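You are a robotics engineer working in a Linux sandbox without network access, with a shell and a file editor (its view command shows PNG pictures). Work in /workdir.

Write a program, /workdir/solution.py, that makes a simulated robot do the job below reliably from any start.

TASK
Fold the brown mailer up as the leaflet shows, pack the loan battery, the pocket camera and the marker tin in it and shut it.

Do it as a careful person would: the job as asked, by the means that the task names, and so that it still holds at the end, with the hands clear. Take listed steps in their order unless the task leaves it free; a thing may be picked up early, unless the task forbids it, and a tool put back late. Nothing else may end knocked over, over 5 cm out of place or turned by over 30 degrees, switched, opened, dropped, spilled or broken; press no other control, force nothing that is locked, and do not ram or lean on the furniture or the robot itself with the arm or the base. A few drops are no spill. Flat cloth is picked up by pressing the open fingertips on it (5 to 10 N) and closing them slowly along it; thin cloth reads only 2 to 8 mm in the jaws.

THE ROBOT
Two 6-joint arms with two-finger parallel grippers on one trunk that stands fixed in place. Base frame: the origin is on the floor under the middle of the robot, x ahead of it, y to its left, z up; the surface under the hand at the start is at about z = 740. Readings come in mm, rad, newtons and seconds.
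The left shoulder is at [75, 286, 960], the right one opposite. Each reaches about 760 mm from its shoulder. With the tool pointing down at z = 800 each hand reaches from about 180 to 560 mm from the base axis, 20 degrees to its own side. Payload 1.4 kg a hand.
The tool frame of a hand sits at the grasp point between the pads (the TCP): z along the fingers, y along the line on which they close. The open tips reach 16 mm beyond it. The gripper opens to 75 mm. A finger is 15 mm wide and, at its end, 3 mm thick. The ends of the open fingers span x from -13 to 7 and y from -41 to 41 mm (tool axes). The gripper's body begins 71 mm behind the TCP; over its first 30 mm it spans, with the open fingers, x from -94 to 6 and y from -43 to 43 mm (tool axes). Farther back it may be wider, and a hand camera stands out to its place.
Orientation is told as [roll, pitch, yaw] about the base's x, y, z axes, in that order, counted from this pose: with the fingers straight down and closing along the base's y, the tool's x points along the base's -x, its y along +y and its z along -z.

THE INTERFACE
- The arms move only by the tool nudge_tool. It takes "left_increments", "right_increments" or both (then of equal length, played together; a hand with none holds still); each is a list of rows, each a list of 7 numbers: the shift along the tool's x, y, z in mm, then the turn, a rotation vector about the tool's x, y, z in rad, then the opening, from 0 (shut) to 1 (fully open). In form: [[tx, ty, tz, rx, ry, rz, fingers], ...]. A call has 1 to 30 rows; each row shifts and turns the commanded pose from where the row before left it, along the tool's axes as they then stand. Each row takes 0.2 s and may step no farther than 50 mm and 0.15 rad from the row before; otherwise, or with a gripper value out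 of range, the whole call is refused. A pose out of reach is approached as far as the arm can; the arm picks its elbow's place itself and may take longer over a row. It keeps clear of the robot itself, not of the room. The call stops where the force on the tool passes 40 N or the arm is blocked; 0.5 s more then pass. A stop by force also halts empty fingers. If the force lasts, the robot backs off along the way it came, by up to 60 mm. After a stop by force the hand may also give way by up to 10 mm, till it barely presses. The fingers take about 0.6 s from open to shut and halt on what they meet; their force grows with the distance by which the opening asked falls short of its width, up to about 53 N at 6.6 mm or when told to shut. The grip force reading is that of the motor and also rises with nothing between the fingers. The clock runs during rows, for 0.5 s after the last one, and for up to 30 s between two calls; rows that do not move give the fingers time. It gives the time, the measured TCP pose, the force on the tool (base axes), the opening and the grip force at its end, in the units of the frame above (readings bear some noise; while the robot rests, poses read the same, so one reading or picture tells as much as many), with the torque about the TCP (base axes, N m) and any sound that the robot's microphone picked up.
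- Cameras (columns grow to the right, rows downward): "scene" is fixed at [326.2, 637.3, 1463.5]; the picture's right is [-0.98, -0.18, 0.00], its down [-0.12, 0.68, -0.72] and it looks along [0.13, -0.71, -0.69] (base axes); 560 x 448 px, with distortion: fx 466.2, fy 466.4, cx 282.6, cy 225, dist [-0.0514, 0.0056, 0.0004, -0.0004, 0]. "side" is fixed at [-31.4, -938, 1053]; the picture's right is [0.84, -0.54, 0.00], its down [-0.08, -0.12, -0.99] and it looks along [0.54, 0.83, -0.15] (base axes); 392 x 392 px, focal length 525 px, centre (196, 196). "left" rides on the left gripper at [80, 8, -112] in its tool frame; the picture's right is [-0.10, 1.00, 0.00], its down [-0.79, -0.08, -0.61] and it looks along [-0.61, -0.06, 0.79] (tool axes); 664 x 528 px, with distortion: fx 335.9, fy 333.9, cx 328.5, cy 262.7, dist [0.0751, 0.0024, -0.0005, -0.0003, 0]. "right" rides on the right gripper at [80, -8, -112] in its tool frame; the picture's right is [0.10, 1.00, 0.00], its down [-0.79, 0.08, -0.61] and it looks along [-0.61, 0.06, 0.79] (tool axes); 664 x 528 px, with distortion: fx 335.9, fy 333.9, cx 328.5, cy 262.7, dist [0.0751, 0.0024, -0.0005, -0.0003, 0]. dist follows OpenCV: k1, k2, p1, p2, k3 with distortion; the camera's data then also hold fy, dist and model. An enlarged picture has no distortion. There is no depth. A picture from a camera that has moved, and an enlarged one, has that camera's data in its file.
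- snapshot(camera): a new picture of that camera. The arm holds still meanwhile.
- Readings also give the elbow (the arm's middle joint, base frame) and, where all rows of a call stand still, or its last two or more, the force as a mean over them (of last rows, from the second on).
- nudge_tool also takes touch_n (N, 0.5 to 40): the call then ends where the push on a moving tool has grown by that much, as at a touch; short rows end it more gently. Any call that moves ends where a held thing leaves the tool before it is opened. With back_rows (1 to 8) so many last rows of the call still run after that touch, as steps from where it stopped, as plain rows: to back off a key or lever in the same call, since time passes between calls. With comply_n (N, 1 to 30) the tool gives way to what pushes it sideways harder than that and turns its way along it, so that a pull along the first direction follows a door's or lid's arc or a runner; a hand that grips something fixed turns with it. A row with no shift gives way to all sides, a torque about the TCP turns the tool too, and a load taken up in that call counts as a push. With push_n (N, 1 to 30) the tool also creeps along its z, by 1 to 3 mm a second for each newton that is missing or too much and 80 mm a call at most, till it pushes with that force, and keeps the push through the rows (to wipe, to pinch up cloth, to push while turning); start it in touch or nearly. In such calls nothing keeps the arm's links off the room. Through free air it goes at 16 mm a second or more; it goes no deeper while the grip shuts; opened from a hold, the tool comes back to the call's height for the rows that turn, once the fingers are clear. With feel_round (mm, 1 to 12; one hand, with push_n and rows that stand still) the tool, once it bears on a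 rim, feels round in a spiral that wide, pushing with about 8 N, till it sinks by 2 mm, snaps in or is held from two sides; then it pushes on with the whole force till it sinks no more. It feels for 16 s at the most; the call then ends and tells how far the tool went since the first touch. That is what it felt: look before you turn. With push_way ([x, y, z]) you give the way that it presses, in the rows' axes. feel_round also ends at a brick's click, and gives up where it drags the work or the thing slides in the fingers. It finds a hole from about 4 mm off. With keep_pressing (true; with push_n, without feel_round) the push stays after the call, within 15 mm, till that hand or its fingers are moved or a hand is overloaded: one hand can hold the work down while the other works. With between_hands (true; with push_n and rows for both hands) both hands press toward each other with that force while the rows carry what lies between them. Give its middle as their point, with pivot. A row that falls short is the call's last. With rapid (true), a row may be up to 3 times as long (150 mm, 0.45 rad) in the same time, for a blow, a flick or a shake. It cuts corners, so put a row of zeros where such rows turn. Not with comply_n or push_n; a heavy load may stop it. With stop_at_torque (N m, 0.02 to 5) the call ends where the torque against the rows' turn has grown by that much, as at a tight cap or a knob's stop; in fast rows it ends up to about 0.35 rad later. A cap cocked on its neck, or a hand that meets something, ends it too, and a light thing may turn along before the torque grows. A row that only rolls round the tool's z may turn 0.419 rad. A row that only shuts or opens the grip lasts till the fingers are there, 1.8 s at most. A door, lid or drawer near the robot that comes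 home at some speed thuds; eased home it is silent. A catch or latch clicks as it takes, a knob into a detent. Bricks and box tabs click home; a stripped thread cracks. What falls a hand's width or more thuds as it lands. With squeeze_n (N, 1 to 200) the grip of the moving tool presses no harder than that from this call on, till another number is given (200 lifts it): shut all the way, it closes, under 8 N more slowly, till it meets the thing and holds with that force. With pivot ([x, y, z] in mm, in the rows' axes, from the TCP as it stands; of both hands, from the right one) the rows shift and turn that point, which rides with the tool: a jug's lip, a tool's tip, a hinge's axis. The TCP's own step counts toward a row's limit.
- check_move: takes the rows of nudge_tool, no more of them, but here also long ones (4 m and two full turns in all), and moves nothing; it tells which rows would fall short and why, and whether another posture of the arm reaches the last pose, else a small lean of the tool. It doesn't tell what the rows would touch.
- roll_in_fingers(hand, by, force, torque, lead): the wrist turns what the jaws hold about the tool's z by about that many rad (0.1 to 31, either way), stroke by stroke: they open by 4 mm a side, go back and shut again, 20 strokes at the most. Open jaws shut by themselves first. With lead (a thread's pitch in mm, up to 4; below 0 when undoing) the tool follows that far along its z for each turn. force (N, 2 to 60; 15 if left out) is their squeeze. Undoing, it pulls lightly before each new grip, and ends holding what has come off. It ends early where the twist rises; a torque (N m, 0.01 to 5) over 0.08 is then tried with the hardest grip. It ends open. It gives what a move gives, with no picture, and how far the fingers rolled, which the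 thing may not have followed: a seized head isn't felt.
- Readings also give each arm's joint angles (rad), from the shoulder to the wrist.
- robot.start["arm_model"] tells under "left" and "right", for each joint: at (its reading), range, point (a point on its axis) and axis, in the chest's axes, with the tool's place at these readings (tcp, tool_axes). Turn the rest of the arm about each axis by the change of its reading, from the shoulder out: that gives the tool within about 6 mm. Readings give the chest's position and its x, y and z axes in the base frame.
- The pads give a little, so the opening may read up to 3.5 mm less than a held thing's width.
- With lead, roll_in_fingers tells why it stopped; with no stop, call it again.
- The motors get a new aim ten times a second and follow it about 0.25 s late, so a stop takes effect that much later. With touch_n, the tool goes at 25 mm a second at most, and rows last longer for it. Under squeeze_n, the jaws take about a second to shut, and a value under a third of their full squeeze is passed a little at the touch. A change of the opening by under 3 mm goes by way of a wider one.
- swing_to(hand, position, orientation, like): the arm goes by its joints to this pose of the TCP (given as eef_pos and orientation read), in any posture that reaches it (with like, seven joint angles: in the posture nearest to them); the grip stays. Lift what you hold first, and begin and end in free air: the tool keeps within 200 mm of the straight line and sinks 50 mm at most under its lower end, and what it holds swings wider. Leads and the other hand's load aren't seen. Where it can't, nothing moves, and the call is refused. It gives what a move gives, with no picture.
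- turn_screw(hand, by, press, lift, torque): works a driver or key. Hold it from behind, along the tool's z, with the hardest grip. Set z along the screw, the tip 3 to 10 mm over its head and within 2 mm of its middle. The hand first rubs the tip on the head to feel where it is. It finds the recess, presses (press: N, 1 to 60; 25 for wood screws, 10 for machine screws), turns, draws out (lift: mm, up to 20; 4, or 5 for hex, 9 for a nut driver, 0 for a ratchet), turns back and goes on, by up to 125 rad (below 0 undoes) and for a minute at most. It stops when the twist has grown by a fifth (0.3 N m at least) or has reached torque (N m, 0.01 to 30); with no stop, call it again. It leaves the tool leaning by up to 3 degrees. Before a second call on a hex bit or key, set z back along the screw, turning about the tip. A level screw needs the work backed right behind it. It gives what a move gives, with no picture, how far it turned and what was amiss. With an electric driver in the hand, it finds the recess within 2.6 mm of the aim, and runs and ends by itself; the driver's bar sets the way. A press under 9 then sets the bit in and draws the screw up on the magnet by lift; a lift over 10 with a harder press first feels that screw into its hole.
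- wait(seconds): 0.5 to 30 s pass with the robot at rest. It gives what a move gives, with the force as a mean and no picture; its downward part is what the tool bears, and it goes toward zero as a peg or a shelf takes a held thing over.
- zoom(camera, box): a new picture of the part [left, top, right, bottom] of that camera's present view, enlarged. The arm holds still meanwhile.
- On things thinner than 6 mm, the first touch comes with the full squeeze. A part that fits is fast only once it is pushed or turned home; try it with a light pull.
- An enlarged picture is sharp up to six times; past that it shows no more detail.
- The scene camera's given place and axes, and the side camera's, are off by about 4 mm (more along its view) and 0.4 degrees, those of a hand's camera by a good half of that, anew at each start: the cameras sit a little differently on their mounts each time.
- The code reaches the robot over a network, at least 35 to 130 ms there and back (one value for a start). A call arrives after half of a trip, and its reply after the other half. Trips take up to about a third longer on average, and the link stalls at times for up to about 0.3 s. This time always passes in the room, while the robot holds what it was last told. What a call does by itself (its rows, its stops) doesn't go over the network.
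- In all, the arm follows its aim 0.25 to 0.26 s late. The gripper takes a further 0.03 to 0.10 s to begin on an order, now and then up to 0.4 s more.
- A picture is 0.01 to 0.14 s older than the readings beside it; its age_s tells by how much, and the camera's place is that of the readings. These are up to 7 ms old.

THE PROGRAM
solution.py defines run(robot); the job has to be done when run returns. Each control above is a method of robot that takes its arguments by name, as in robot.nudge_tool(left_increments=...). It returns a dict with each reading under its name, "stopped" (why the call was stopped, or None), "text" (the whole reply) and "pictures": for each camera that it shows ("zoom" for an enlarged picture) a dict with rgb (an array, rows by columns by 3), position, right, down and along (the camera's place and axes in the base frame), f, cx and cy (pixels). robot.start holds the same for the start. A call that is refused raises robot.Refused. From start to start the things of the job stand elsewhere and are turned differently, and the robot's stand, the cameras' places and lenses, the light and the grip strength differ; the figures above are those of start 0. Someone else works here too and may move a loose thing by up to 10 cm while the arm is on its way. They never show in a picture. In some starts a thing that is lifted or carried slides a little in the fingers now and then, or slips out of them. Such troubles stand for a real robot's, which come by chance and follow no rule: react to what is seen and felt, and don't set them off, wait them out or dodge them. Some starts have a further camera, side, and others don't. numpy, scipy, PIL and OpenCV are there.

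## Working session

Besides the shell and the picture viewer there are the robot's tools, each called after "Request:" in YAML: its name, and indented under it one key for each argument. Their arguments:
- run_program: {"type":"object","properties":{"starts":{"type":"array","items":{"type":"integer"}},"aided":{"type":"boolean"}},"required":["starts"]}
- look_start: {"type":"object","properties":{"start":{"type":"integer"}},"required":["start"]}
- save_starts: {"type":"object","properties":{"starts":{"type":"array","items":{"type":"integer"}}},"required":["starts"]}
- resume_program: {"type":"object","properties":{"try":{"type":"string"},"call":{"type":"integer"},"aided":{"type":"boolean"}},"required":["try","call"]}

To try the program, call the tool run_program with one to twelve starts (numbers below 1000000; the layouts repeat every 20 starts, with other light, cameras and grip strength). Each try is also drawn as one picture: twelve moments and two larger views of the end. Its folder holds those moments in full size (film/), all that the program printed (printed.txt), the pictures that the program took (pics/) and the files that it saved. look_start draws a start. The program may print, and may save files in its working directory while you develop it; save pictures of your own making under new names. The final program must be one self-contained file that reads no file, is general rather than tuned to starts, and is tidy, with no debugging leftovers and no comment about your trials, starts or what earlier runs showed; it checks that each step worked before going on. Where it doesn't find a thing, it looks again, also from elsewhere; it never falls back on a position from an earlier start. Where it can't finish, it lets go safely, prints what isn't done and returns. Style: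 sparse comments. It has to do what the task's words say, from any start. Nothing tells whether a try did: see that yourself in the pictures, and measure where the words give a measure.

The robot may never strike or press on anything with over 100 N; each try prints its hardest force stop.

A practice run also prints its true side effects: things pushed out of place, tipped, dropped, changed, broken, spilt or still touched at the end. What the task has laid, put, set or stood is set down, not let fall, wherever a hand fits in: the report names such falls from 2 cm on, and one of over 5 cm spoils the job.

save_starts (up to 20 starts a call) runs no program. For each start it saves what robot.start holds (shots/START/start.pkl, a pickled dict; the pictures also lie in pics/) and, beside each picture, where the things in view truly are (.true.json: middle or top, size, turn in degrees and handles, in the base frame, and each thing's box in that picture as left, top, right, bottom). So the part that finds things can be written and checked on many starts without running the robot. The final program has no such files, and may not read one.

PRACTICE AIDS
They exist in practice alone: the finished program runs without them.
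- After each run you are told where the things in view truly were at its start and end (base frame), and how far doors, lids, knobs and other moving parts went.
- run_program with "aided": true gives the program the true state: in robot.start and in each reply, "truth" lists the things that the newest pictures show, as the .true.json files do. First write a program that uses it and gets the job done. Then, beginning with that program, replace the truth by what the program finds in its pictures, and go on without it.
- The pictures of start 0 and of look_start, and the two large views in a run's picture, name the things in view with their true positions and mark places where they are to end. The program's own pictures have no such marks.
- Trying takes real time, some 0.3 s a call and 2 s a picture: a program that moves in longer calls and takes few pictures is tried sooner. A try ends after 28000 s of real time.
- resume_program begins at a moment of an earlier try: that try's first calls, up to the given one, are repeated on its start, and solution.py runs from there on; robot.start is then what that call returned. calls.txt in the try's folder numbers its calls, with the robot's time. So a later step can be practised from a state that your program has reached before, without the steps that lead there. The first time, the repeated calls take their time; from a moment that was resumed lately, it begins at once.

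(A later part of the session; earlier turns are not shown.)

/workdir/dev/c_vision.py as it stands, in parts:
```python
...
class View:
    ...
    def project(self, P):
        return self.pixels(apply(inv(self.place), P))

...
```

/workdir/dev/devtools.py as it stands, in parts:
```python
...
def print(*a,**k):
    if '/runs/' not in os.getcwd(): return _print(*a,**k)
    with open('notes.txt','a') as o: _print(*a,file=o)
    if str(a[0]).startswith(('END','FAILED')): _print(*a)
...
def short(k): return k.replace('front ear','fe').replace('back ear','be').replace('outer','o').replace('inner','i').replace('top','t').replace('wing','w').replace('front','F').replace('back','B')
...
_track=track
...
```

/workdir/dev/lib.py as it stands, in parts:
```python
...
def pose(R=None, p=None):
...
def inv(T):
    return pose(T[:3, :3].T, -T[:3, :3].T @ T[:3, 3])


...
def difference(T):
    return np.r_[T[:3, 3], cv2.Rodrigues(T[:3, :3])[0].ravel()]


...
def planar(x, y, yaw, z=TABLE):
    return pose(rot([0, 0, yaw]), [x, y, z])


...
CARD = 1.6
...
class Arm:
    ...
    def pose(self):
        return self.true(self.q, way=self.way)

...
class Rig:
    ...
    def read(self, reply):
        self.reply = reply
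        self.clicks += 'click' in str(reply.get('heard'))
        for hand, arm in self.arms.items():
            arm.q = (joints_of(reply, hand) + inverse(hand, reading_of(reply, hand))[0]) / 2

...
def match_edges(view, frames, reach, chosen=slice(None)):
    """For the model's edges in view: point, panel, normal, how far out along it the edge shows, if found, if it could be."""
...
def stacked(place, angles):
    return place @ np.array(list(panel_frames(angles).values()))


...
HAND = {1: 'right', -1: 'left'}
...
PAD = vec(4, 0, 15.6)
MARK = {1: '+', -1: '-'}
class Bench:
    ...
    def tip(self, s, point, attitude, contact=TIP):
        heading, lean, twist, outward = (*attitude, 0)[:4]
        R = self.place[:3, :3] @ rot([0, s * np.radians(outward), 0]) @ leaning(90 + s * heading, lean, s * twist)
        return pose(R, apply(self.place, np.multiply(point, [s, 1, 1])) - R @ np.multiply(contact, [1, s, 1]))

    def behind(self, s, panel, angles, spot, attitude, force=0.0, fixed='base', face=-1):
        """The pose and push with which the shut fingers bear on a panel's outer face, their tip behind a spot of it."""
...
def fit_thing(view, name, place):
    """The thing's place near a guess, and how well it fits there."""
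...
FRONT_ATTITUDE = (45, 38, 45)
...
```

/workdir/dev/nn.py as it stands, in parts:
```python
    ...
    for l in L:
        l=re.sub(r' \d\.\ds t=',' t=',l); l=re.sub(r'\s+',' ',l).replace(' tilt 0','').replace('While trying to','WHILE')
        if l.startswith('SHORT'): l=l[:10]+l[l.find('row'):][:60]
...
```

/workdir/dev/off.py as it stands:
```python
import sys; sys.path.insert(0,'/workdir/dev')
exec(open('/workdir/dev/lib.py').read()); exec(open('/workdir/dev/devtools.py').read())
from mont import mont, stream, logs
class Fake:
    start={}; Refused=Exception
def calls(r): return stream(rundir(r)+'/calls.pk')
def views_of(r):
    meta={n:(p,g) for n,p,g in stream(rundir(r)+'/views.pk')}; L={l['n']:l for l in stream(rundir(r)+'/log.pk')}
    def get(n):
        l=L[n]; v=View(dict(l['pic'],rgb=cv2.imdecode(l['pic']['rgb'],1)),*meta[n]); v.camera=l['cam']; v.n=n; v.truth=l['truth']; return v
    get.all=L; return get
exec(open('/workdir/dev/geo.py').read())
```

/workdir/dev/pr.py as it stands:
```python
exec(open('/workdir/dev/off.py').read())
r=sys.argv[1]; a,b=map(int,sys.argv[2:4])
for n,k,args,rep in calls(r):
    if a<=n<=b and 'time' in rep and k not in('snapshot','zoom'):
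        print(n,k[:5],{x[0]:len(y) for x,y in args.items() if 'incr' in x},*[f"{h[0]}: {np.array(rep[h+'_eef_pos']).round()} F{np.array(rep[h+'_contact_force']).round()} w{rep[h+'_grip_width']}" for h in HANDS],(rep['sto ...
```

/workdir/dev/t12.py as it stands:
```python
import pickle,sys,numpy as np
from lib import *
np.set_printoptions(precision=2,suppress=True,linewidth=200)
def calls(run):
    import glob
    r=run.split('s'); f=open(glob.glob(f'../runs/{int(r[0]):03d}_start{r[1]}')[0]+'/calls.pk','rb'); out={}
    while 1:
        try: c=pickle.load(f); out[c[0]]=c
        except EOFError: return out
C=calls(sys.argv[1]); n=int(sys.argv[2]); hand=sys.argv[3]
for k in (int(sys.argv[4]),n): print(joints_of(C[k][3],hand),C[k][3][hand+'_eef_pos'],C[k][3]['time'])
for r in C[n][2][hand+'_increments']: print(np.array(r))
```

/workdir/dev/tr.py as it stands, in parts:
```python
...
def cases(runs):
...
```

```bash
cd /workdir/dev; ls *.py | tr '\n' ' '; cat > t13.py <<'E'
exec(open('/workdir/dev/off.py').read())
g=views_of('60s14')
for n in (44,47,72,74):
    v=g(n); t=[x for x in v.truth if x['name']=='pocket camera'][0]
    T=planar(*t['centre'][:2],np.radians(t['yaw']))@planar(0,0,-np.pi/2,0)@pose(p=[-9,0,0])
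    f=fit_thing(v,'camera',T); print(n,f[1],difference(inv(T)@f[0])[[0,1,5]])
v=g(47); uv=v.project(T[:3,3]).astype(int)
im=v.rgb[uv[1]-60:uv[1]+60,uv[0]-70:uv[0]+70].astype('u1'); v2=g(59); im2=v2.rgb[60:190,340:490].astype('u1')
cv2.imwrite('../pics/m.png',np.hstack([cv2.resize(im,(560,480)),cv2.resize(im2,(560,480))])[:,:,::-1])
E
python3 t13.py; sed -n 1,200p c_vision.py | grep -n "def " 
```

```text
a_kin.py att.py b_model.py build.py c1.py c2.py c2b.py c3.py c4.py c5.py c_vision.py d_rig.py devtools.py dry.py e1.py e_setup.py ed1.py f_track.py g_bench.py geo.py h_items.py i_fold.py it1.py it2.py j_shut.py k_job.py kin0.py lag.py lag2.py lag3.py lag4.py lag5.py lib.py mont.py nn.py off.py p2.py p3.py p4.py p5.py p6.py p7.py pr.py q.py rho.py rig0.py s1.py s2.py s3.py s4.py t1.py t10.py t11.py t12.py t2.py t3.py t4.py t5.py t6.py t7.py t8.py t9.py tr.py x1.py x10.py x11.py x12.py x2.py x3.py x4.py x5.py x6.py x7.py x8.py x9.py 44 0.6573126396545046 [ 3.6  1.1 -0.1]
47 0.699999988079071 [ 3.1  4.  -0. ]
72 0.5959182055616447 [2.5 1.6 0. ]
74 0.5017091361808425 [ 2.1  2.1 -0.1]
11:    def __init__(self, picture, place=None, gains=1.0):
20:    def pixels(self, X):
29:    def project(self, P):
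32:    def colours(self, uv):
36:    def on_plane(self, uv, z):
42:    def profiles(self, T, points, along, outward, reach, step=0.5):
54:def peaks(score, valid=True):
67:def from_above(view, height=0.0):
71:def tints(rgb):
75:def colour_gains(view):
84:def is_mat(rgb):
89:def is_card(rgb):
94:def blank_mask(T, shape, origin, step):
102:def find_blank(views):
119:def match_rim(view, T, reach):
127:def fit_blank(view, blank, first_reach=50):
135:        def misses(x):
149:def fit_mount(views, mount):
```

View /workdir/pics/m.png

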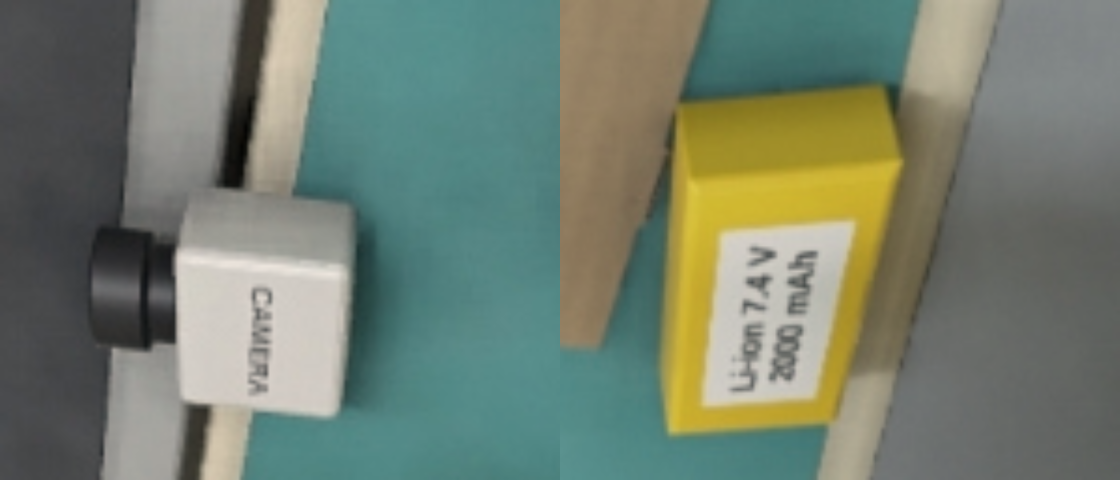

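```bash
cd /workdir/runs; for d in 05[6-9]_* 060_*; do [ -f $d/notes.txt ] && echo -n "$d: carries $(grep -c ' hover ' $d/notes.txt) $(grep -E 'not in the fingers|left the tool|held t|has moved' $d/notes.txt | sed -E 's/While trying to //; s/stopped in row//; s/^ +//' | cut -c1-46 | head -4| tr '\n' ';') | "; done | tr '|' '\n' | grep -E "fingers|held|moved"; ls 060_start1; cat /workdir/dev/nn.py
```

```text
 059_start0: carries 7 pack the camera: it has moved; 
 059_start19: carries 4 move the camera:  9 (right hand): the held thi; 
 059_start2: carries 6 move the tin: it has moved; 
 059_start5: carries 5 move the tin: it has moved;move the tin:  6 (right hand): the held thing ; 
 059_start6: carries 4 move the camera: it has moved;lock the left side wall:  11 (left hand): the ;lock the left side wall:  4 (left hand): the h; 
 059_start9: carries 1 move the battery: it has moved; 
 060_start1: carries 2 83 LEFT  9 (left hand): the held t;move the battery: it is not in the fingers; 
 060_start11: carries 4 move the camera: it has moved;move the camera: it is not in the fingers; 
 060_start14: carries 4 move the camera: it has moved;move the camera: it has moved;move the camera: it has moved;move the camera: it has moved; 
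 060_start17: carries 5 353 LEFT  2 (left hand): the held t;pack the camera: it has moved; 
calls.pk
calls.txt
ck_111.pkl
ck_123.pkl
ck_163.pkl
ck_175.pkl
ck_186.pkl
ck_201.pkl
ck_216.pkl
ck_231.pkl
ck_246.pkl
ck_261.pkl
ck_59.pkl
film
film.png
log.pk
notes.txt
pics
printed.txt
solution.py
tracks.pk
views.pk
"""python3 nt.py RUN[sS] [from-pattern] [lines] [to-pattern]: condensed notes"""
import sys,re
from mont import rundirs
a=sys.argv; pat=a[2] if len(a)>2 else 'CK prepared'; N=int(a[3]) if len(a)>3 else 999
for x in a[1].split(','):
  for d in rundirs(x):
    L=[l.strip() for l in open(d+'/notes.txt') if not re.search('FOUND|MISSED|support| hold |width |misfit',l) or 'ITEMBAD' in l]
    i=next((k for k,l in enumerate(L) if re.search(pat,l)),None)
    if i is None: continue
    L=L[i:i+N]; j=next((k for k,l in enumerate(L) if len(a)>4 and k and re.search(a[4],l)),None); L=L[:j]
    print('==',d.split('/')[-1]); out=[]
    for l in L:
        l=re.sub(r' \d\.\ds t=',' t=',l); l=re.sub(r'\s+',' ',l).replace(' tilt 0','').replace('While trying to','WHILE')
        if l.startswith('SHORT'): l=l[:10]+l[l.find('row'):][:60]
        if l.startswith('SHORT') and out and out[-1].startswith(('SHORT','..')): continue
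        out.append(l[:150])
    print(' ; '.join(out).replace('; WHILE','\nWHILE')) if '-w' in a or True else None
```

```bash
cd /workdir/dev; python3 pr.py 60s11 194 203 | cut -c1-200; cat tr.py; python3 mont.py 60s0:181,182,183,192,193,194 3 1200; cat e_setup.py
```

```text
194 nudge {'r': 9} l: [279. 332. 961.] F[ 0.  0. -0.] w0.0 r: [ 423. -321.  807.] F[0. 1. 0.] w74.7 
196 nudge {'r': 5} l: [279. 332. 961.] F[0. 0. 0.] w0.0 r: [ 421. -321.  762.] F[-0.  0.  0.] w74.7 
197 nudge {'r': 6} l: [279. 332. 961.] F[ 1. -0.  0.] w0.0 r: [ 420. -321.  761.] F[-0.  0.  1.] w53.3 
198 nudge {'r': 5} l: [279. 332. 961.] F[-0. -0. -0.] w0.0 r: [ 422. -322.  824.] F[-2.  1. -0.] w39.0 
199 nudge {'r': 5} l: [279. 331. 960.] F[ 0. -0.  0.] w0.0 r: [ 424. -322.  824.] F[-1.  0.  1.] w18.9 stopped in row 1 (right hand): the held thing left the tool;
200 nudge {'l': 4, 'r': 4} l: [279. 332. 964.] F[-0. -0. -0.] w0.0 r: [ 421. -322.  799.] F[0. 0. 1.] w0.0 
201 wait {} l: [279. 332. 964.] F[1. 0. 0.] w0.0 r: [ 421. -321.  800.] F[ 0. -1.  0.] w0.0 
202 nudge {'r': 1} l: [279. 332. 964.] F[0. 0. 0.] w0.0 r: [ 425. -321.  798.] F[-2. -1.  0.] w0.0 
203 wait {} l: [279. 332. 964.] F[ 0. -0. -0.] w0.0 r: [ 426. -321.  798.] F[-1.  0.  0.] w0.0 
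"""python3 tr.py RUN[,RUN] [v]: tracker against truth on logged inspections"""
exec(open('/workdir/dev/off.py').read()); DRY=True
from mont import rundirs
class S_: pass
def cases(runs):
    for r in [d.split('/')[-1].replace('_start','s') for x in runs.split(',') for d in rundirs(x)]:
        if not os.path.exists(rundir(r)+'/tracks.pk'): continue
        get=views_of(r)
        for t in stream(rundir(r)+'/tracks.pk'):
            spy=S_(); spy.truth=t['truth']; spy.n=max(t['ns']); m=spy.truth.get('brown mailer')
            if t['off'] is None or m is None or m['n']<min(t['ns']) or m['centre'][2]<735: continue
            T=t['off']@tplace(spy)
            if gap(T,t['place'])[0]>130: continue
            yield r,spy.n,t,lambda t=t,get=get:[get(n) for n in t['ns']],T,tangles(spy,len(t['ns'])-1),tangles(spy),m['tilt']
def merged(x,locked): return {k:(v+x.get('inner'+k[3:],0) if k[:3]=='top' else v) for k,v in x.items() if k[:5]!='inner' and k not in locked}
if __name__=='__main__':
    n=bad=0; t0=time.time(); E=[]
    for r,c,t,views,T,ta,tall,tilt in cases(sys.argv[1]):
        if len(sys.argv)>2 and f'{r[1:]}:{c}' not in sys.argv[2].split(','): continue
        V=views(); p,a,e=_track(V,t['place'],t['angles'],t['ranges'],t['locked']); d=difference(inv(T)@p)
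        err={k:merged(a,t['locked'])[k]-v for k,v in merged(tall,t['locked']).items() if k in ta}; n+=1
        isbad=np.hypot(*d[:2])>4.5 or abs(d[5])>.04 or any(abs(x)>7 for x in err.values()); bad+=isbad
        if isbad or len(sys.argv)>2:
            print(r,c,len(V),'tilt',tilt,f'err {d[0]:.0f},{d[1]:.0f},{np.degrees(d[5]):.0f}',' '.join(f'{short(k)}:{x:+.0f}(={merged(tall,[])[k]:.0f})' for k,x in err.items() if abs(x)>4),list(map(short,t['ranges'])),'sup',support(V,p,a),'true',support(V,T,{**t['angles'],**tall}),'moved',round(gap(T,t['place'])[0]))
    print(n,'cases',bad,'bad',round(time.time()-t0),'s')
4


# ---------------------------------------------------------------- finding the blank

def viewpoint(rig, hand, spot, distance, lean, twist):
    """A pose from which the hand camera has a spot in the free part of its picture."""
    shoulder = vec(60, 300 * SIDE[hand], 0)
    heading = np.degrees(np.arctan2(*(spot - shoulder)[1::-1]))
    for more in range(0, 45, 5):
        R = leaning(heading, lean + more, twist)
        T = pose(R, spot - distance * R @ unit([-0.36, 0, 1]) - R @ rig[hand].mount[:3, 3])
        if rig[hand].solve(T)[1] > 0.12 and T[2, 3] > TABLE + 65 and apply(T, rig[hand].mount[:3, 3])[0] > 205:
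            return T
    return None


def take_views(rig, hand, spot, stances):
    """Looks at a spot from each (distance, lean, twist) in reach; returns (joint angles, play, view) of each."""
    arm, views = rig[hand], []
    for stance in stances:
        T = viewpoint(rig, hand, spot, *stance)
        if T is not None:
            rig.play({hand: rig.sweep(hand, T, 1.0) + [(T, 1.0, FREE)]})
            rig.settle(hand)
            views.append((arm.q, arm.way, rig.look(hand)))
    rig.play({hand: rig.sweep(hand, parked(hand))})
    return views


def add_sightings(rig, hand, views, blank):
    for q, play, view in views:
        view.place = rig[hand].true(q) @ rig[hand].mount
        seen = fit_blank(view, blank)
        if seen is not None:
            rig.sightings.append((hand, q, play, len(rig.places), *seen))


def align_scene(rig, blank):
    view = rig.look('scene', apply(blank, [0, 50, 0]), 260)
    seen = fit_blank(view, blank, 25)
    if seen is not None:
        R = rot(np.cross(unit(view.place[:3, :3] @ seen[0][:3, 3]), unit(blank[:3, 3] - view.place[:3, 3])))
        rig.scene_error = about(view.place[:3, 3], rotvec(R)) @ rig.scene_error
        note('scene', difference(inv(blank) @ rig.scene_error @ view.given @ seen[0]) * [1, 1, 1, 57, 57, 57])
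    return view


def survey(rig):
    """Finds the blank, and calibrates both arms and their cameras on it."""
    rig.play({hand: rig.sweep(hand, parked(hand), 1.0) for hand in HANDS})
    pictures = [rig.look('scene')]
    for hand in HANDS:
        pictures += [view for *_, view in take_views(rig, hand, vec(460, 170 * SIDE[hand], TABLE), ((400, 0, 0),))]
    blank, share = find_blank(pictures)
    if share < 0.5:
        raise Unfinished('the mailer was not found')
    for hand in HANDS:
        views = take_views(rig, hand, apply(blank, [0, 25, 0]),
                           ((300, 0, 0), (260, 10, 70), (260, 30, 20), (240, 25, -60), (250, 5, -85), (230, 10, 0)))
        mount = fit_mount([view for *_, view in views], rig[hand].mount)
        if mount is None:
            raise Unfinished('the fingers do not show in the hand camera')
        rig[hand].mount = mount
        add_sightings(rig, hand, views, blank)
    blank = rig.calibrate(blank)
    align_scene(rig, blank)
    return blank


def resurvey(rig, blank):
    """Calibrates further on the blank where it is going to be folded."""
    for hand in HANDS:
        add_sightings(rig, hand, take_views(rig, hand, apply(blank, [-30 * SIDE[hand], 20, 0]),
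                                            ((330, 36, 0), (240, 35, -70), (230, 20, 50))), blank)
    blank = rig.calibrate(blank)
    align_scene(rig, blank)
    return blank
```

View /workdir/pics/m.png

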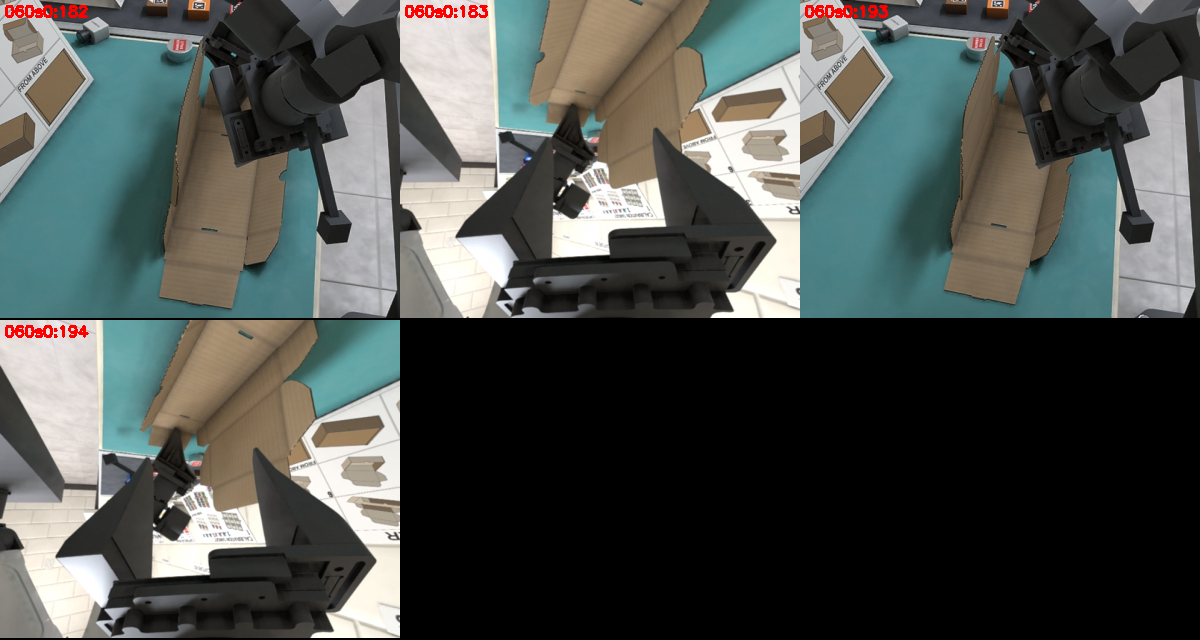

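```bash
cd /workdir/dev; time python3 tr.py 60 2>&1 | cut -c1-190 | tail -70
```

```text
060s0 183 2 tilt 0 err -5,1,2 F:-5(=34) B:+5(=88) lid:-6(=6) t+:+26(=26) ['B', 'w-'] sup (np.int64(110), np.int64(72)) true (np.int64(114), np.int64(60)) moved 1
060s0 194 2 tilt 0 err -6,-4,0 lid:-6(=6) w+:-15(=0) ['F'] sup (np.int64(123), np.int64(79)) true (np.int64(110), np.int64(90)) moved 13
060s0 204 2 tilt 0 err -6,-5,1 lid:-6(=6) w+:-15(=0) ['F'] sup (np.int64(117), np.int64(83)) true (np.int64(63), np.int64(123)) moved 13
060s0 214 2 tilt 0 err -6,-4,1 lid:-6(=6) w+:-15(=0) ['F'] sup (np.int64(123), np.int64(72)) true (np.int64(99), np.int64(92)) moved 13
060s1 175 2 tilt 0 err 1,-0,-1 lid:-5(=5) be+:+4(=-4) t+:+9(=20) ['B', 'w-'] sup (np.int64(133), np.int64(32)) true (np.int64(113), np.int64(61)) moved 1
060s1 186 2 tilt 0 err 1,1,-0 be+:+4(=-4) t+:+7(=20) w-:-4(=17) ['F'] sup (np.int64(225), np.int64(35)) true (np.int64(226), np.int64(34)) moved 2
060s1 201 3 tilt 0 err -1,1,-0 tuck:+6(=0) t+:+18(=8) w-:+12(=12) ['w-'] sup (np.int64(326), np.int64(65)) true (np.int64(299), np.int64(58)) moved 39
060s1 216 3 tilt 0 err -1,0,-1 o+:-8(=-0) ['w-'] sup (np.int64(317), np.int64(43)) true (np.int64(220), np.int64(86)) moved 14
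060s1 231 3 tilt 0 err -0,-0,-1 o+:-7(=-0) ['F', 'fe-'] sup (np.int64(336), np.int64(45)) true (np.int64(266), np.int64(69)) moved 13
060s1 261 3 tilt 0 err -0,1,-1 t+:+14(=8) ['F', 'fe-'] sup (np.int64(307), np.int64(38)) true (np.int64(232), np.int64(75)) moved 17
060s3 182 2 tilt 0 err -1,1,-1 B:+6(=90) lid:-9(=9) be-:+7(=-7) ['B', 'w+'] sup (np.int64(142), np.int64(42)) true (np.int64(116), np.int64(80)) moved 4
060s3 219 3 tilt 0 err 0,1,-1 lid:-9(=9) [] sup (np.int64(218), np.int64(77)) true (np.int64(240), np.int64(67)) moved 16
060s3 232 2 tilt 0 err -1,-4,-0 B:+4(=88) lid:-9(=9) be-:-5(=-7) o-:+5(=-0) ['F'] sup (np.int64(173), np.int64(70)) true (np.int64(165), np.int64(49)) moved 5
060s3 242 2 tilt 0 err -1,-2,-0 B:+5(=88) lid:-9(=9) ['F'] sup (np.int64(263), np.int64(70)) true (np.int64(241), np.int64(100)) moved 3
060s3 257 3 tilt 0 err -1,-1,-1 o-:-6(=-0) t-:+12(=11) ['w+'] sup (np.int64(435), np.int64(94)) true (np.int64(369), np.int64(141)) moved 39
060s3 272 3 tilt 0 err -1,-1,-1 o-:-6(=-0) t-:+14(=11) ['w+'] sup (np.int64(428), np.int64(98)) true (np.int64(386), np.int64(136)) moved 12
060s3 287 3 tilt 0 err -1,-1,-0 o-:-7(=-0) t-:+16(=12) ['F', 'fe+'] sup (np.int64(414), np.int64(109)) true (np.int64(409), np.int64(118)) moved 16
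060s3 302 3 tilt 0 err -1,-0,-1 o-:-7(=-0) t-:+16(=11) ['F', 'fe+'] sup (np.int64(399), np.int64(110)) true (np.int64(401), np.int64(124)) moved 18
060s3 317 3 tilt 0 err -0,-1,-1 o-:-6(=-0) t-:+14(=11) ['F', 'fe+'] sup (np.int64(421), np.int64(94)) true (np.int64(383), np.int64(116)) moved 16
060s4 276 3 tilt 0 err -1,-2,0 lid:-5(=5) o+:-5(=-0) t+:+10(=9) w+:-7(=0) ['w-'] sup (np.int64(330), np.int64(113)) true (np.int64(199), np.int64(214)) moved 40
060s4 291 3 tilt 0 err -2,-2,-0 o+:-5(=-0) t+:+7(=9) w+:-7(=0) ['w-'] sup (np.int64(325), np.int64(99)) true (np.int64(209), np.int64(184)) moved 2
060s4 336 3 tilt 0 err -1,-1,-1 w+:-7(=0) fe-:-5(=-1) ['F', 'fe-'] sup (np.int64(303), np.int64(106)) true (np.int64(286), np.int64(128)) moved 2
060s8 154 2 tilt 0 err 1,0,-0 w-:+15(=17) ['F', 'B', 'w-', 't+'] sup (np.int64(151), np.int64(59)) true (np.int64(168), np.int64(46)) moved 5
060s8 202 3 tilt 0 err -2,-0,-1 lid:-5(=5) o+:-6(=-0) t+:+13(=12) ['w-'] sup (np.int64(389), np.int64(67)) true (np.int64(328), np.int64(114)) moved 37
060s8 217 3 tilt 0 err -1,-0,-0 lid:-5(=5) o+:-5(=-0) t+:+11(=12) ['w-'] sup (np.int64(377), np.int64(75)) true (np.int64(403), np.int64(50)) moved 18
060s8 232 3 tilt 0 err -2,0,-1 lid:-5(=5) o+:-5(=-0) t+:+9(=12) ['F', 'fe-'] sup (np.int64(363), np.int64(84)) true (np.int64(281), np.int64(146)) moved 17
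060s9 185 3 tilt 4 err -1,-1,-0 F:+4(=33) t+:+8(=28) fe-:+6(=0) ['F', 'B', 'w-', 't+'] sup (np.int64(260), np.int64(77)) true (np.int64(108), np.int64(201)) moved 27
060s9 201 3 tilt 5 err -1,-1,0 F:+6(=34) fe+:+9(=1) t+:+10(=29) fe-:+7(=0) [] sup (np.int64(302), np.int64(99)) true (np.int64(74), np.int64(256)) moved 4
060s9 237 2 tilt 0 err -0,-1,1 B:+5(=89) lid:-8(=8) ['B', 'w-'] sup (np.int64(149), np.int64(23)) true (np.int64(114), np.int64(67)) moved 3
060s9 271 3 tilt 0 err -0,0,1 lid:-8(=8) [] sup (np.int64(224), np.int64(68)) true (np.int64(214), np.int64(75)) moved 7
060s9 284 2 tilt 0 err -1,1,0 B:+6(=87) lid:-8(=8) ['F'] sup (np.int64(166), np.int64(37)) true (np.int64(174), np.int64(29)) moved 7
060s9 294 2 tilt 0 err -2,0,1 B:+6(=87) lid:-8(=8) ['F'] sup (np.int64(172), np.int64(39)) true (np.int64(119), np.int64(68)) moved 10
060s9 319 3 tilt 0 err -1,-1,0 lid:-6(=6) o+:-5(=-0) t+:+12(=11) ['w-'] sup (np.int64(460), np.int64(70)) true (np.int64(407), np.int64(107)) moved 35
060s9 334 3 tilt 0 err -1,-2,1 lid:-6(=6) o+:-5(=-0) t+:+10(=11) ['w-'] sup (np.int64(457), np.int64(71)) true (np.int64(272), np.int64(193)) moved 14
060s10 177 2 tilt 0 err 1,1,-1 B:+6(=89) lid:-7(=7) w-:-12(=16) ['B', 'w-'] sup (np.int64(138), np.int64(36)) true (np.int64(142), np.int64(48)) moved 1
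060s10 210 2 tilt 0 err 2,1,0 B:+6(=89) fe-:+22(=-1) w-:-11(=16) ['F'] sup (np.int64(203), np.int64(46)) true (np.int64(189), np.int64(69)) moved 2
060s10 224 2 tilt 0 err 1,0,-1 B:+5(=84) lid:-6(=6) o+:-10(=0) t+:+19(=2) ['F', 'fe-'] sup (np.int64(234), np.int64(43)) true (np.int64(225), np.int64(62)) moved 46
060s11 177 2 tilt 0 err -1,4,1 F:-7(=33) w-:+12(=0) ['B', 'w+'] sup (np.int64(187), np.int64(56)) true (np.int64(126), np.int64(64)) moved 1
060s15 201 2 tilt 0 err -1,-1,0 t+:+6(=28) w-:+11(=17) ['F', 'B', 'w-', 't+'] sup (np.int64(136), np.int64(38)) true (np.int64(119), np.int64(41)) moved 6
060s15 350 3 tilt 0 err -2,-3,-0 F:+18(=70) ['w-'] sup (np.int64(251), np.int64(154)) true (np.int64(148), np.int64(122)) moved 9
060s15 371 2 tilt 0 err -2,-2,-1 F:+16(=70) lid:-5(=5) t+:+4(=27) ['w-'] sup (np.int64(145), np.int64(70)) true (np.int64(80), np.int64(63)) moved 3
060s15 393 2 tilt 0 err -1,-1,-1 F:+13(=75) lid:-5(=5) o+:+5(=-0) fe-:+7(=88) ['B', 'be-'] sup (np.int64(225), np.int64(61)) true (np.int64(176), np.int64(31)) moved 1
060s15 412 2 tilt 0 err -0,0,-0 lid:-5(=5) fe+:+10(=87) fe-:+9(=88) ['F', 'fe+'] sup (np.int64(146), np.int64(37)) true (np.int64(134), np.int64(48)) moved 2
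060s15 423 2 tilt 0 err -0,1,-0 lid:-5(=5) fe+:+10(=87) fe-:+11(=88) ['B', 'be+'] sup (np.int64(177), np.int64(35)) true (np.int64(146), np.int64(56)) moved 1
060s15 432 2 tilt 0 err -1,0,-0 lid:-5(=5) fe+:+8(=87) fe-:+11(=88) ['F'] sup (np.int64(199), np.int64(26)) true (np.int64(169), np.int64(54)) moved 1
060s15 441 2 tilt 0 err -1,-1,1 lid:-4(=4) w+:-5(=5) fe-:+11(=88) ['B'] sup (np.int64(188), np.int64(35)) true (np.int64(177), np.int64(37)) moved 1
060s15 446 3 tilt 0 err -1,-0,0 lid:-4(=4) t+:+8(=22) w+:-5(=5) [] sup (np.int64(352), np.int64(77)) true (np.int64(344), np.int64(78)) moved 1
060s17 195 3 tilt 0 err -1,-0,-0 lid:-5(=5) tuck:+4(=0) t-:+15(=9) ['w+'] sup (np.int64(286), np.int64(122)) true (np.int64(296), np.int64(108)) moved 41
060s17 225 3 tilt 0 err -0,-1,-0 lid:-5(=5) tuck:+4(=0) t-:+8(=16) ['F', 'fe+'] sup (np.int64(300), np.int64(111)) true (np.int64(353), np.int64(127)) moved 23
060s19 294 2 tilt 0 err -1,-0,-1 fe-:+9(=-1) ['B', 'be+'] sup (np.int64(256), np.int64(13)) true (np.int64(222), np.int64(42)) moved 2
187 cases 50 bad 127 s
real	2m7.535s
user	2m0.381s
sys	0m3.965s
```

```bash
cd /workdir/dev; cat > ov.py <<'E'
"""python3 ov.py RUN CALL: tracker fit (red) and truth (green) drawn on the views"""
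exec(open('/workdir/dev/tr.py').read().split("if __name__")[0])
for r,c,t,views,T,ta,tall,tilt in cases(sys.argv[1]):
    if c!=int(sys.argv[2]): continue
    V=views(); p,a,e=_track(V,t['place'],t['angles'],t['ranges'],t['locked']); ims=[]
    print(difference(inv(T)@p)*[1,1,1,57,57,57],{short(k):round(x) for k,x in a.items() if abs(x)>1},{k:round(x,1) for k,x in e.items()})
    for v in V:
        im=cv2.resize(v.rgb.astype('u1'),None,fx=2,fy=2); U=[]
        for P_,A,col in((T,{**t['angles'],**tall},(0,255,0)),(p,a,(255,0,0))):
            P,pan,m,miss,found,clear=match_edges(v,stacked(P_,A),2.4); uv=v.project(P)*2+.5; U.append(uv)
            for x,f in zip(uv,found):
                if np.isfinite(x).all(): cv2.circle(im,tuple(np.int32(np.clip(x,-9,5000))),2 if f else 1,col,-1)
            print(v.camera,found.sum(),(clear&~found).sum())
        U=np.vstack(U); lo=np.clip(U.min(0)-30,0,None).astype(int); hi=np.clip(U.max(0)+30,0,im.shape[1::-1]).astype(int)
        im=im[lo[1]:hi[1],lo[0]:hi[0]]; ims.append(cv2.resize(im,None,fx=700/len(im),fy=700/len(im),interpolation=cv2.INTER_AREA))
    cv2.imwrite('/workdir/pics/m.png',np.hstack([i[:699] for i in ims])[:,:,::-1])
E
python3 ov.py 60s0 194; grep -E "misfit|scene|off" ../runs/060_start0/notes.txt | grep -v FOUND
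```

```text
[-6.2 -4.1  0.   0.   0.   0.1] {'F': 54, 'B': 90, 't+': 26, 'w+': -15, 'be-': -4, 'w-': 14} {'x': np.float64(0.4), 'y': np.float64(0.5), 'yaw': np.float64(0.1), 'front': np.float64(0.5), 'back': np.float64(0.2), 'top+': np.float64(2.1), 'back ear-': np.float64(1.2), 'wing-': np.float64(0.9), 'wing+': np.float64(8.0)}
scene 58 57
scene 80 45
left 52 33
left 43 34
   38 misfit 12 [0.2 0.5 0.5 0.5 0.5 0.6 0.6 0.6 0.6 0.7 0.8 1.8]
   39 scene [-12.2  -7.7  15.5   0.6  -0.2   2.7]
   39 off [11.7 -0.8  0.   0.   0.  -1.8]
   117 misfit 16 [0.2 0.2 0.4 0.4 0.4 0.5 0.5 0.6 0.6 0.6 0.7 0.7 0.8 0.8 1.  2. ]
   118 scene [-13.4  -1.8  15.3   0.4  -0.5   1.8]
   118 off [11.  -1.1  0.   0.   0.  -1.5]
```

View /workdir/pics/m.png

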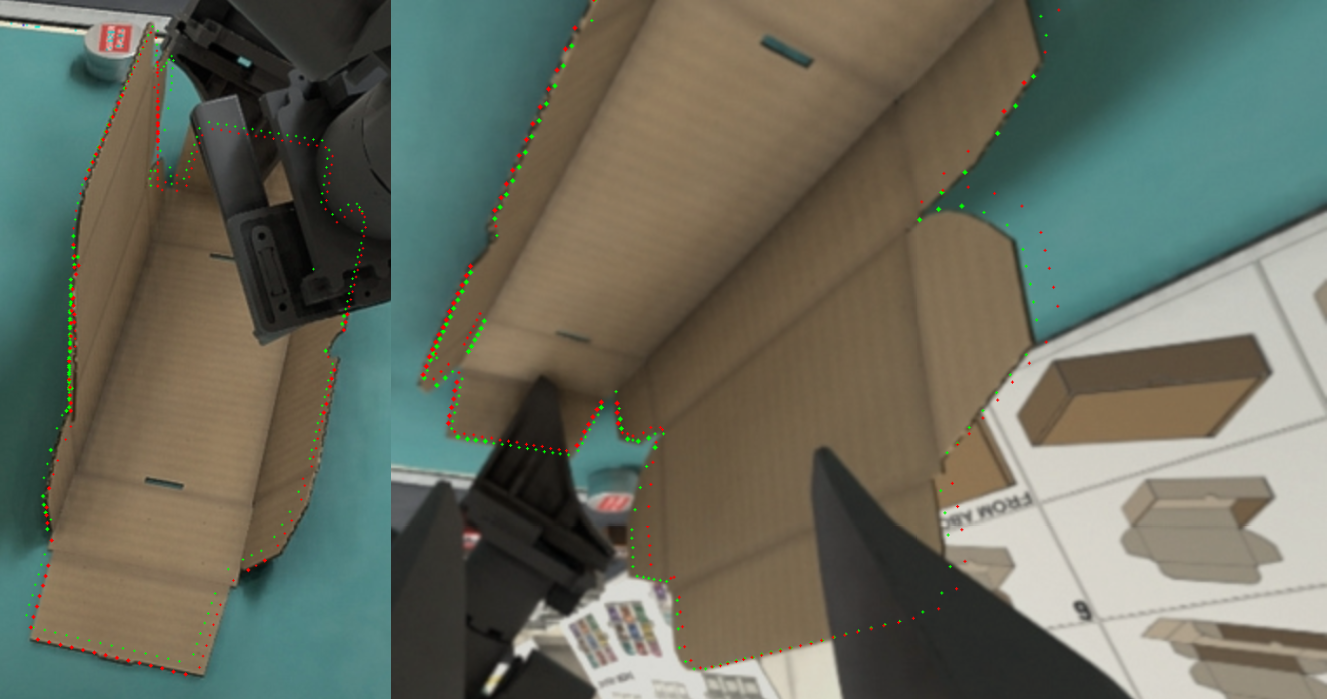

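```bash
cd /workdir/dev; grep -h " scene \[" ../runs/060_*/notes.txt | awk '{$1="";print}' | tr '\n' ';'; cat > t14.py <<'E'
exec(open('/workdir/dev/off.py').read())
res=[]
for spot in ((135,0),(122,15),(115,25),(110,30),(115,35),(108,20)):
  for att in ((55,42,-45),(65,42,-45),(75,42,-45),(65,42,-70),(75,42,-70),(75,50,-70),(65,50,-45),(55,50,-70),(45,42,-70)):
    worst=(99,'')
    for s,xc in ((1,395),(-1,430)):
      b=Bench(None,planar(xc,10,-np.pi/2)); m=MARK[-s]
      H=b.tip(-s,(*spot,CARD+1),att,PAD)
      for F in (90,115,130,148):
        ang={'front':F,'back':92,'lid':8,'top'+m:30}
        T,_=b.behind(s,'front',ang,(-82,-92),FRONT_ATTITUDE)
        for k,v in clear({HAND[-s]:(H,0),HAND[s]:(T,0)},b.place,ang,None,25).items():
            if (k[0]==HAND[-s][0] or k=='arms') and k[2:] not in('outer'+m,'table','base') : worst=min(worst,(v[0],k+' '+v[1]+str(F)))
    res.append((spot,att,round(worst[0]),worst[1]))
for r in res:
    if r[2]>5 or r[0]==(135,0) and r[1]==(55,42,-45): print(r)
E
python3 t14.py
```

```text
 scene [-12.2 -7.7 15.5 0.6 -0.2 2.7]; FOUND camera scene [ 12.4 -12.9] 3 0.82 ITEMBAD; scene [-13.4 -1.8 15.3 0.4 -0.5 1.8]; scene [-2.1 -1.2 2.9 0.2 -0.3 0.8]; scene [ 1.9 1.6 -3.8 0.3 0.6 -0.8]; scene [ 1.5 0.3 -2.3 0.2 0.6 -0.8]; scene [-0.4 -0. -0.6 -0.1 -0.6 0.2]; scene [-1. -0.1 -1.4 -0. -0.6 0.2]; FOUND camera scene [ 4.7 -7.1] 44 0.85 ITEMBAD; scene [-2.3 -0.5 2.6 0.5 0.5 0.3]; MISSED camera scene [234.6 122.4]; MISSED camera scene [234.6 122.4]; MISSED camera scene [234.6 122.4]; MISSED camera scene [234.6 122.4]; MISSED camera scene [234.6 122.4]; scene [ 2.2 2.2 3.8 -0.1 0.1 0.3]; scene [-3.9 -0.4 4.3 -0.5 0.2 -0.1]; FOUND camera scene [-0.4 0.5] 10 0.9 ITEMBAD; scene [-1.9 -0.9 1.9 -0.1 0.4 -0.3]; scene [-3.1 -0.4 3.1 -0.5 0.3 -0.3]; scene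 [-0.3 -0.2 0.4 -0.1 0.3 0.6]; scene [ 0.7 0.3 -1. -0.1 0.4 -0.1]; scene [ 4.6 -0. 3.6 -0. -0.2 -0.7]; scene [ 1.3 -0.5 1. -0. -0.2 -0.9]; scene [ 2. -2. 2.4 0.1 0.1 1.3]; scene [-4. 0. 3.2 0.1 0. 1.5]; scene [-1. 0.3 1.8 -0.5 0.4 -0.3]; scene [-1.8 -0.2 2.7 -0.5 0.2 -0.3]; scene [ 2.8 -0.8 3.1 -0.1 -0. 0.5]; scene [-1.6 -0.9 1.8 0.1 0.1 0.5];((135, 0), (55, 42, -45), 7, 'l:top- tip115')
((135, 0), (65, 42, -45), 6, 'l:top- tip115')
((135, 0), (65, 42, -70), 6, 'l:top- tip115')
((122, 15), (45, 42, -70), 6, 'arms cam/body148')
```

```bash
cd /workdir/dev; sed -i 's/^    if r\[2\]>5 or.*/    if r[2]>-1: print(r,end=" ")/; s/and k\[2:\] not in(/and k[2:] not in("top"+m,"inner"+m,/' t14.py; python3 t14.py | tr -d "'()"
```

```text
135, 0, 55, 42, -45, 9, l:front ear- tip148 135, 0, 65, 42, -45, 8, l:wing- body115 135, 0, 75, 42, -45, 3, l:wing- body115 135, 0, 65, 42, -70, 13, l:front ear- tip148 135, 0, 75, 42, -70, 14, l:front ear- tip148 135, 0, 75, 50, -70, 15, l:front ear- tip148 135, 0, 65, 50, -45, 11, l:front ear- tip148 135, 0, 55, 50, -70, 11, l:front ear- tip148 135, 0, 45, 42, -70, 10, l:front ear- tip148 122, 15, 55, 42, -45, 3, l:wing- body115 122, 15, 75, 42, -45, 0, l:wing- finger115 122, 15, 65, 42, -70, 5, l:back ear- finger115 122, 15, 75, 42, -70, 1, l:back ear- finger115 122, 15, 75, 50, -70, 3, l:back ear- finger115 122, 15, 65, 50, -45, 8, l:back ear- finger115 122, 15, 55, 50, -70, 13, l:back ear- tip115 122, 15, 45, 42, -70, 6, arms cam/body148 115, 25, 55, 42, -45, 0, l:wing- finger115 115, 25, 55, 50, -70, 2, l:back ear- finger115 108, 20, 65, 42, -70, 0, l:back ear- finger115 108, 20, 55, 50, -70, 5, r:back ear+ finger115 
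```

```bash
cd /workdir/dev; python3 t12.py 60s17 453 right 452; python3 t12.py 60s17 508 right 507 | head -3;  grep -h "blocked" ../runs/0[45]*/notes.txt ../runs/060*/notes.txt | cut -c1-100 | head -20; cat ed1.py; sed -n 119,148p c_vision.py
```

```text
[-0.07  1.32  0.46  0.59  1.02 -0.56] [721.1, -282.7, 838.9] 892.8
[ 0.17  0.64  1.97 -0.38  1.54 -0.02] [569.5, -207.9, 810.9] 896.2
[ 0.  0.  0. -0.  0.  0.  0.]
[-3.55 -0.13 -2.88  0.   -0.    0.    0.  ]
[-1.5  16.35  4.56  0.05  0.02  0.05  0.  ]
[ 0.29 18.64 -1.87  0.05  0.01  0.04  0.  ]
[ 4.77 20.62 -6.71  0.05  0.01  0.05  0.  ]
[  9.53  21.14 -11.68   0.05  -0.     0.05   0.  ]
[ 14.28  20.15 -16.62   0.05  -0.01   0.05   0.  ]
[ 18.69  17.67 -21.36   0.05  -0.01   0.05   0.  ]
[ 22.49  13.81 -25.75   0.05  -0.02   0.05   0.  ]
[17.01 -0.23 11.23 -0.    0.01  0.    0.  ]
[11.76 -0.18  9.08 -0.    0.    0.    0.  ]
[-0.07  1.31  0.5   0.57  1.04 -0.51] [721.0, -282.6, 837.8] 985.4
[ 0.17  0.62  1.95 -0.36  1.54 -0.02] [575.1, -206.2, 822.4] 988.9
[ 0.  0.  0. -0.  0.  0.  0.]
While trying to slide the mailer: stopped in row 1 (right hand): the arm was blocked (hand on someth
FAILED Mishap stopped in row 8 (left hand): the arm was blocked (arm near the other arm); the comman
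While trying to start the front and back creases: stopped in row 6 (right hand): the arm was blocked
While trying to start the front and back creases: stopped in row 3 (right hand): the arm was blocked
While trying to start the front and back creases: stopped in row 3 (right hand): the arm was blocked
While trying to start the front and back creases: stopped in row 3 (right hand): the arm was blocked
While trying to start the front and back creases: stopped in row 5 (right hand): the arm was blocked
While trying to start the front and back creases: stopped in row 2 (right hand): the arm was blocked
While trying to lock the left side wall: stopped in row 10 (left hand): the arm was blocked (hand on
While trying to pack the camera: stopped in row 11 (right hand): the arm was blocked; the commanded 
While trying to pack the camera: stopped in row 11 (right hand): the arm was blocked; the commanded 
import re
def sub(f,a,b,count=1):
    s=open(f).read()
    assert a in s,(f,a)
    open(f,'w').write(s.replace(a,b,count))
def between(f,a,b,new):
    s=open(f).read(); i=s.index(a); j=s.index(b,i) if b else len(s)
    open(f,'w').write(s[:i]+new+s[j:])
def match_rim(view, T, reach):
    uv, n, offsets, rgb = view.profiles(T, RIM, np.cross(RIM_NORMALS, UP), RIM_NORMALS, reach + 4)
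    red = rgb[..., 0]
    at, height = peaks(red[:, 6:-10] - red[:, 10:-6], is_card(rgb[:, :-16]) & is_mat(rgb[:, 16:]))
    good = height > 8
    return RIM[good], (uv + n * (offsets[8] + 0.5 * at)[:, None])[good], n[good]


def fit_blank(view, blank, first_reach=50):
    """The flat blank's pose in the camera's frame with its covariance, or None."""
    T = inv(view.place) @ blank
    for reach in [r for r in (50, 40, 25, 12, 6, 3, 3) if r <= first_reach]:
        points, seen, n = match_rim(view, T, reach)
        if len(points) < 30:
            return None

        def misses(x):
            return np.r_[((view.pixels(apply(nudged(x) @ T, points)) - seen) * n).sum(1), x[:3] * reach / 100, x[3:] * reach * 2]
        fit = least_squares(misses, np.zeros(6), loss='cauchy', f_scale=reach / 6, x_scale=[1, 1, 1, .005, .005, .005])
        T = nudged(fit.x) @ T
    if (abs(fit.fun[:-6]) < 0.7).sum() < max(30, 0.7 * len(points)):
        return None
    return T, np.linalg.inv(fit.jac.T @ fit.jac) * 0.5 ** 2


FINGER_EDGES = (((6, 3.8, 12), (6, 7.7, -10), 10, (0, 1, 0)), ((6, 9.9, -16), (6, 19.9, -40), 8, (0, 1, 0)),
                ((-10, 0.45, 12), (-26, 1.15, -4), 8, (0, -1, 0)), ((-34, 1.9, -12), (-54, 3.7, -32), 8, (0, -1, 0)),
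                ((6, 0.6, 15.6), (6, 1.4, 15.6), 3, (0, 0, 1)))
```

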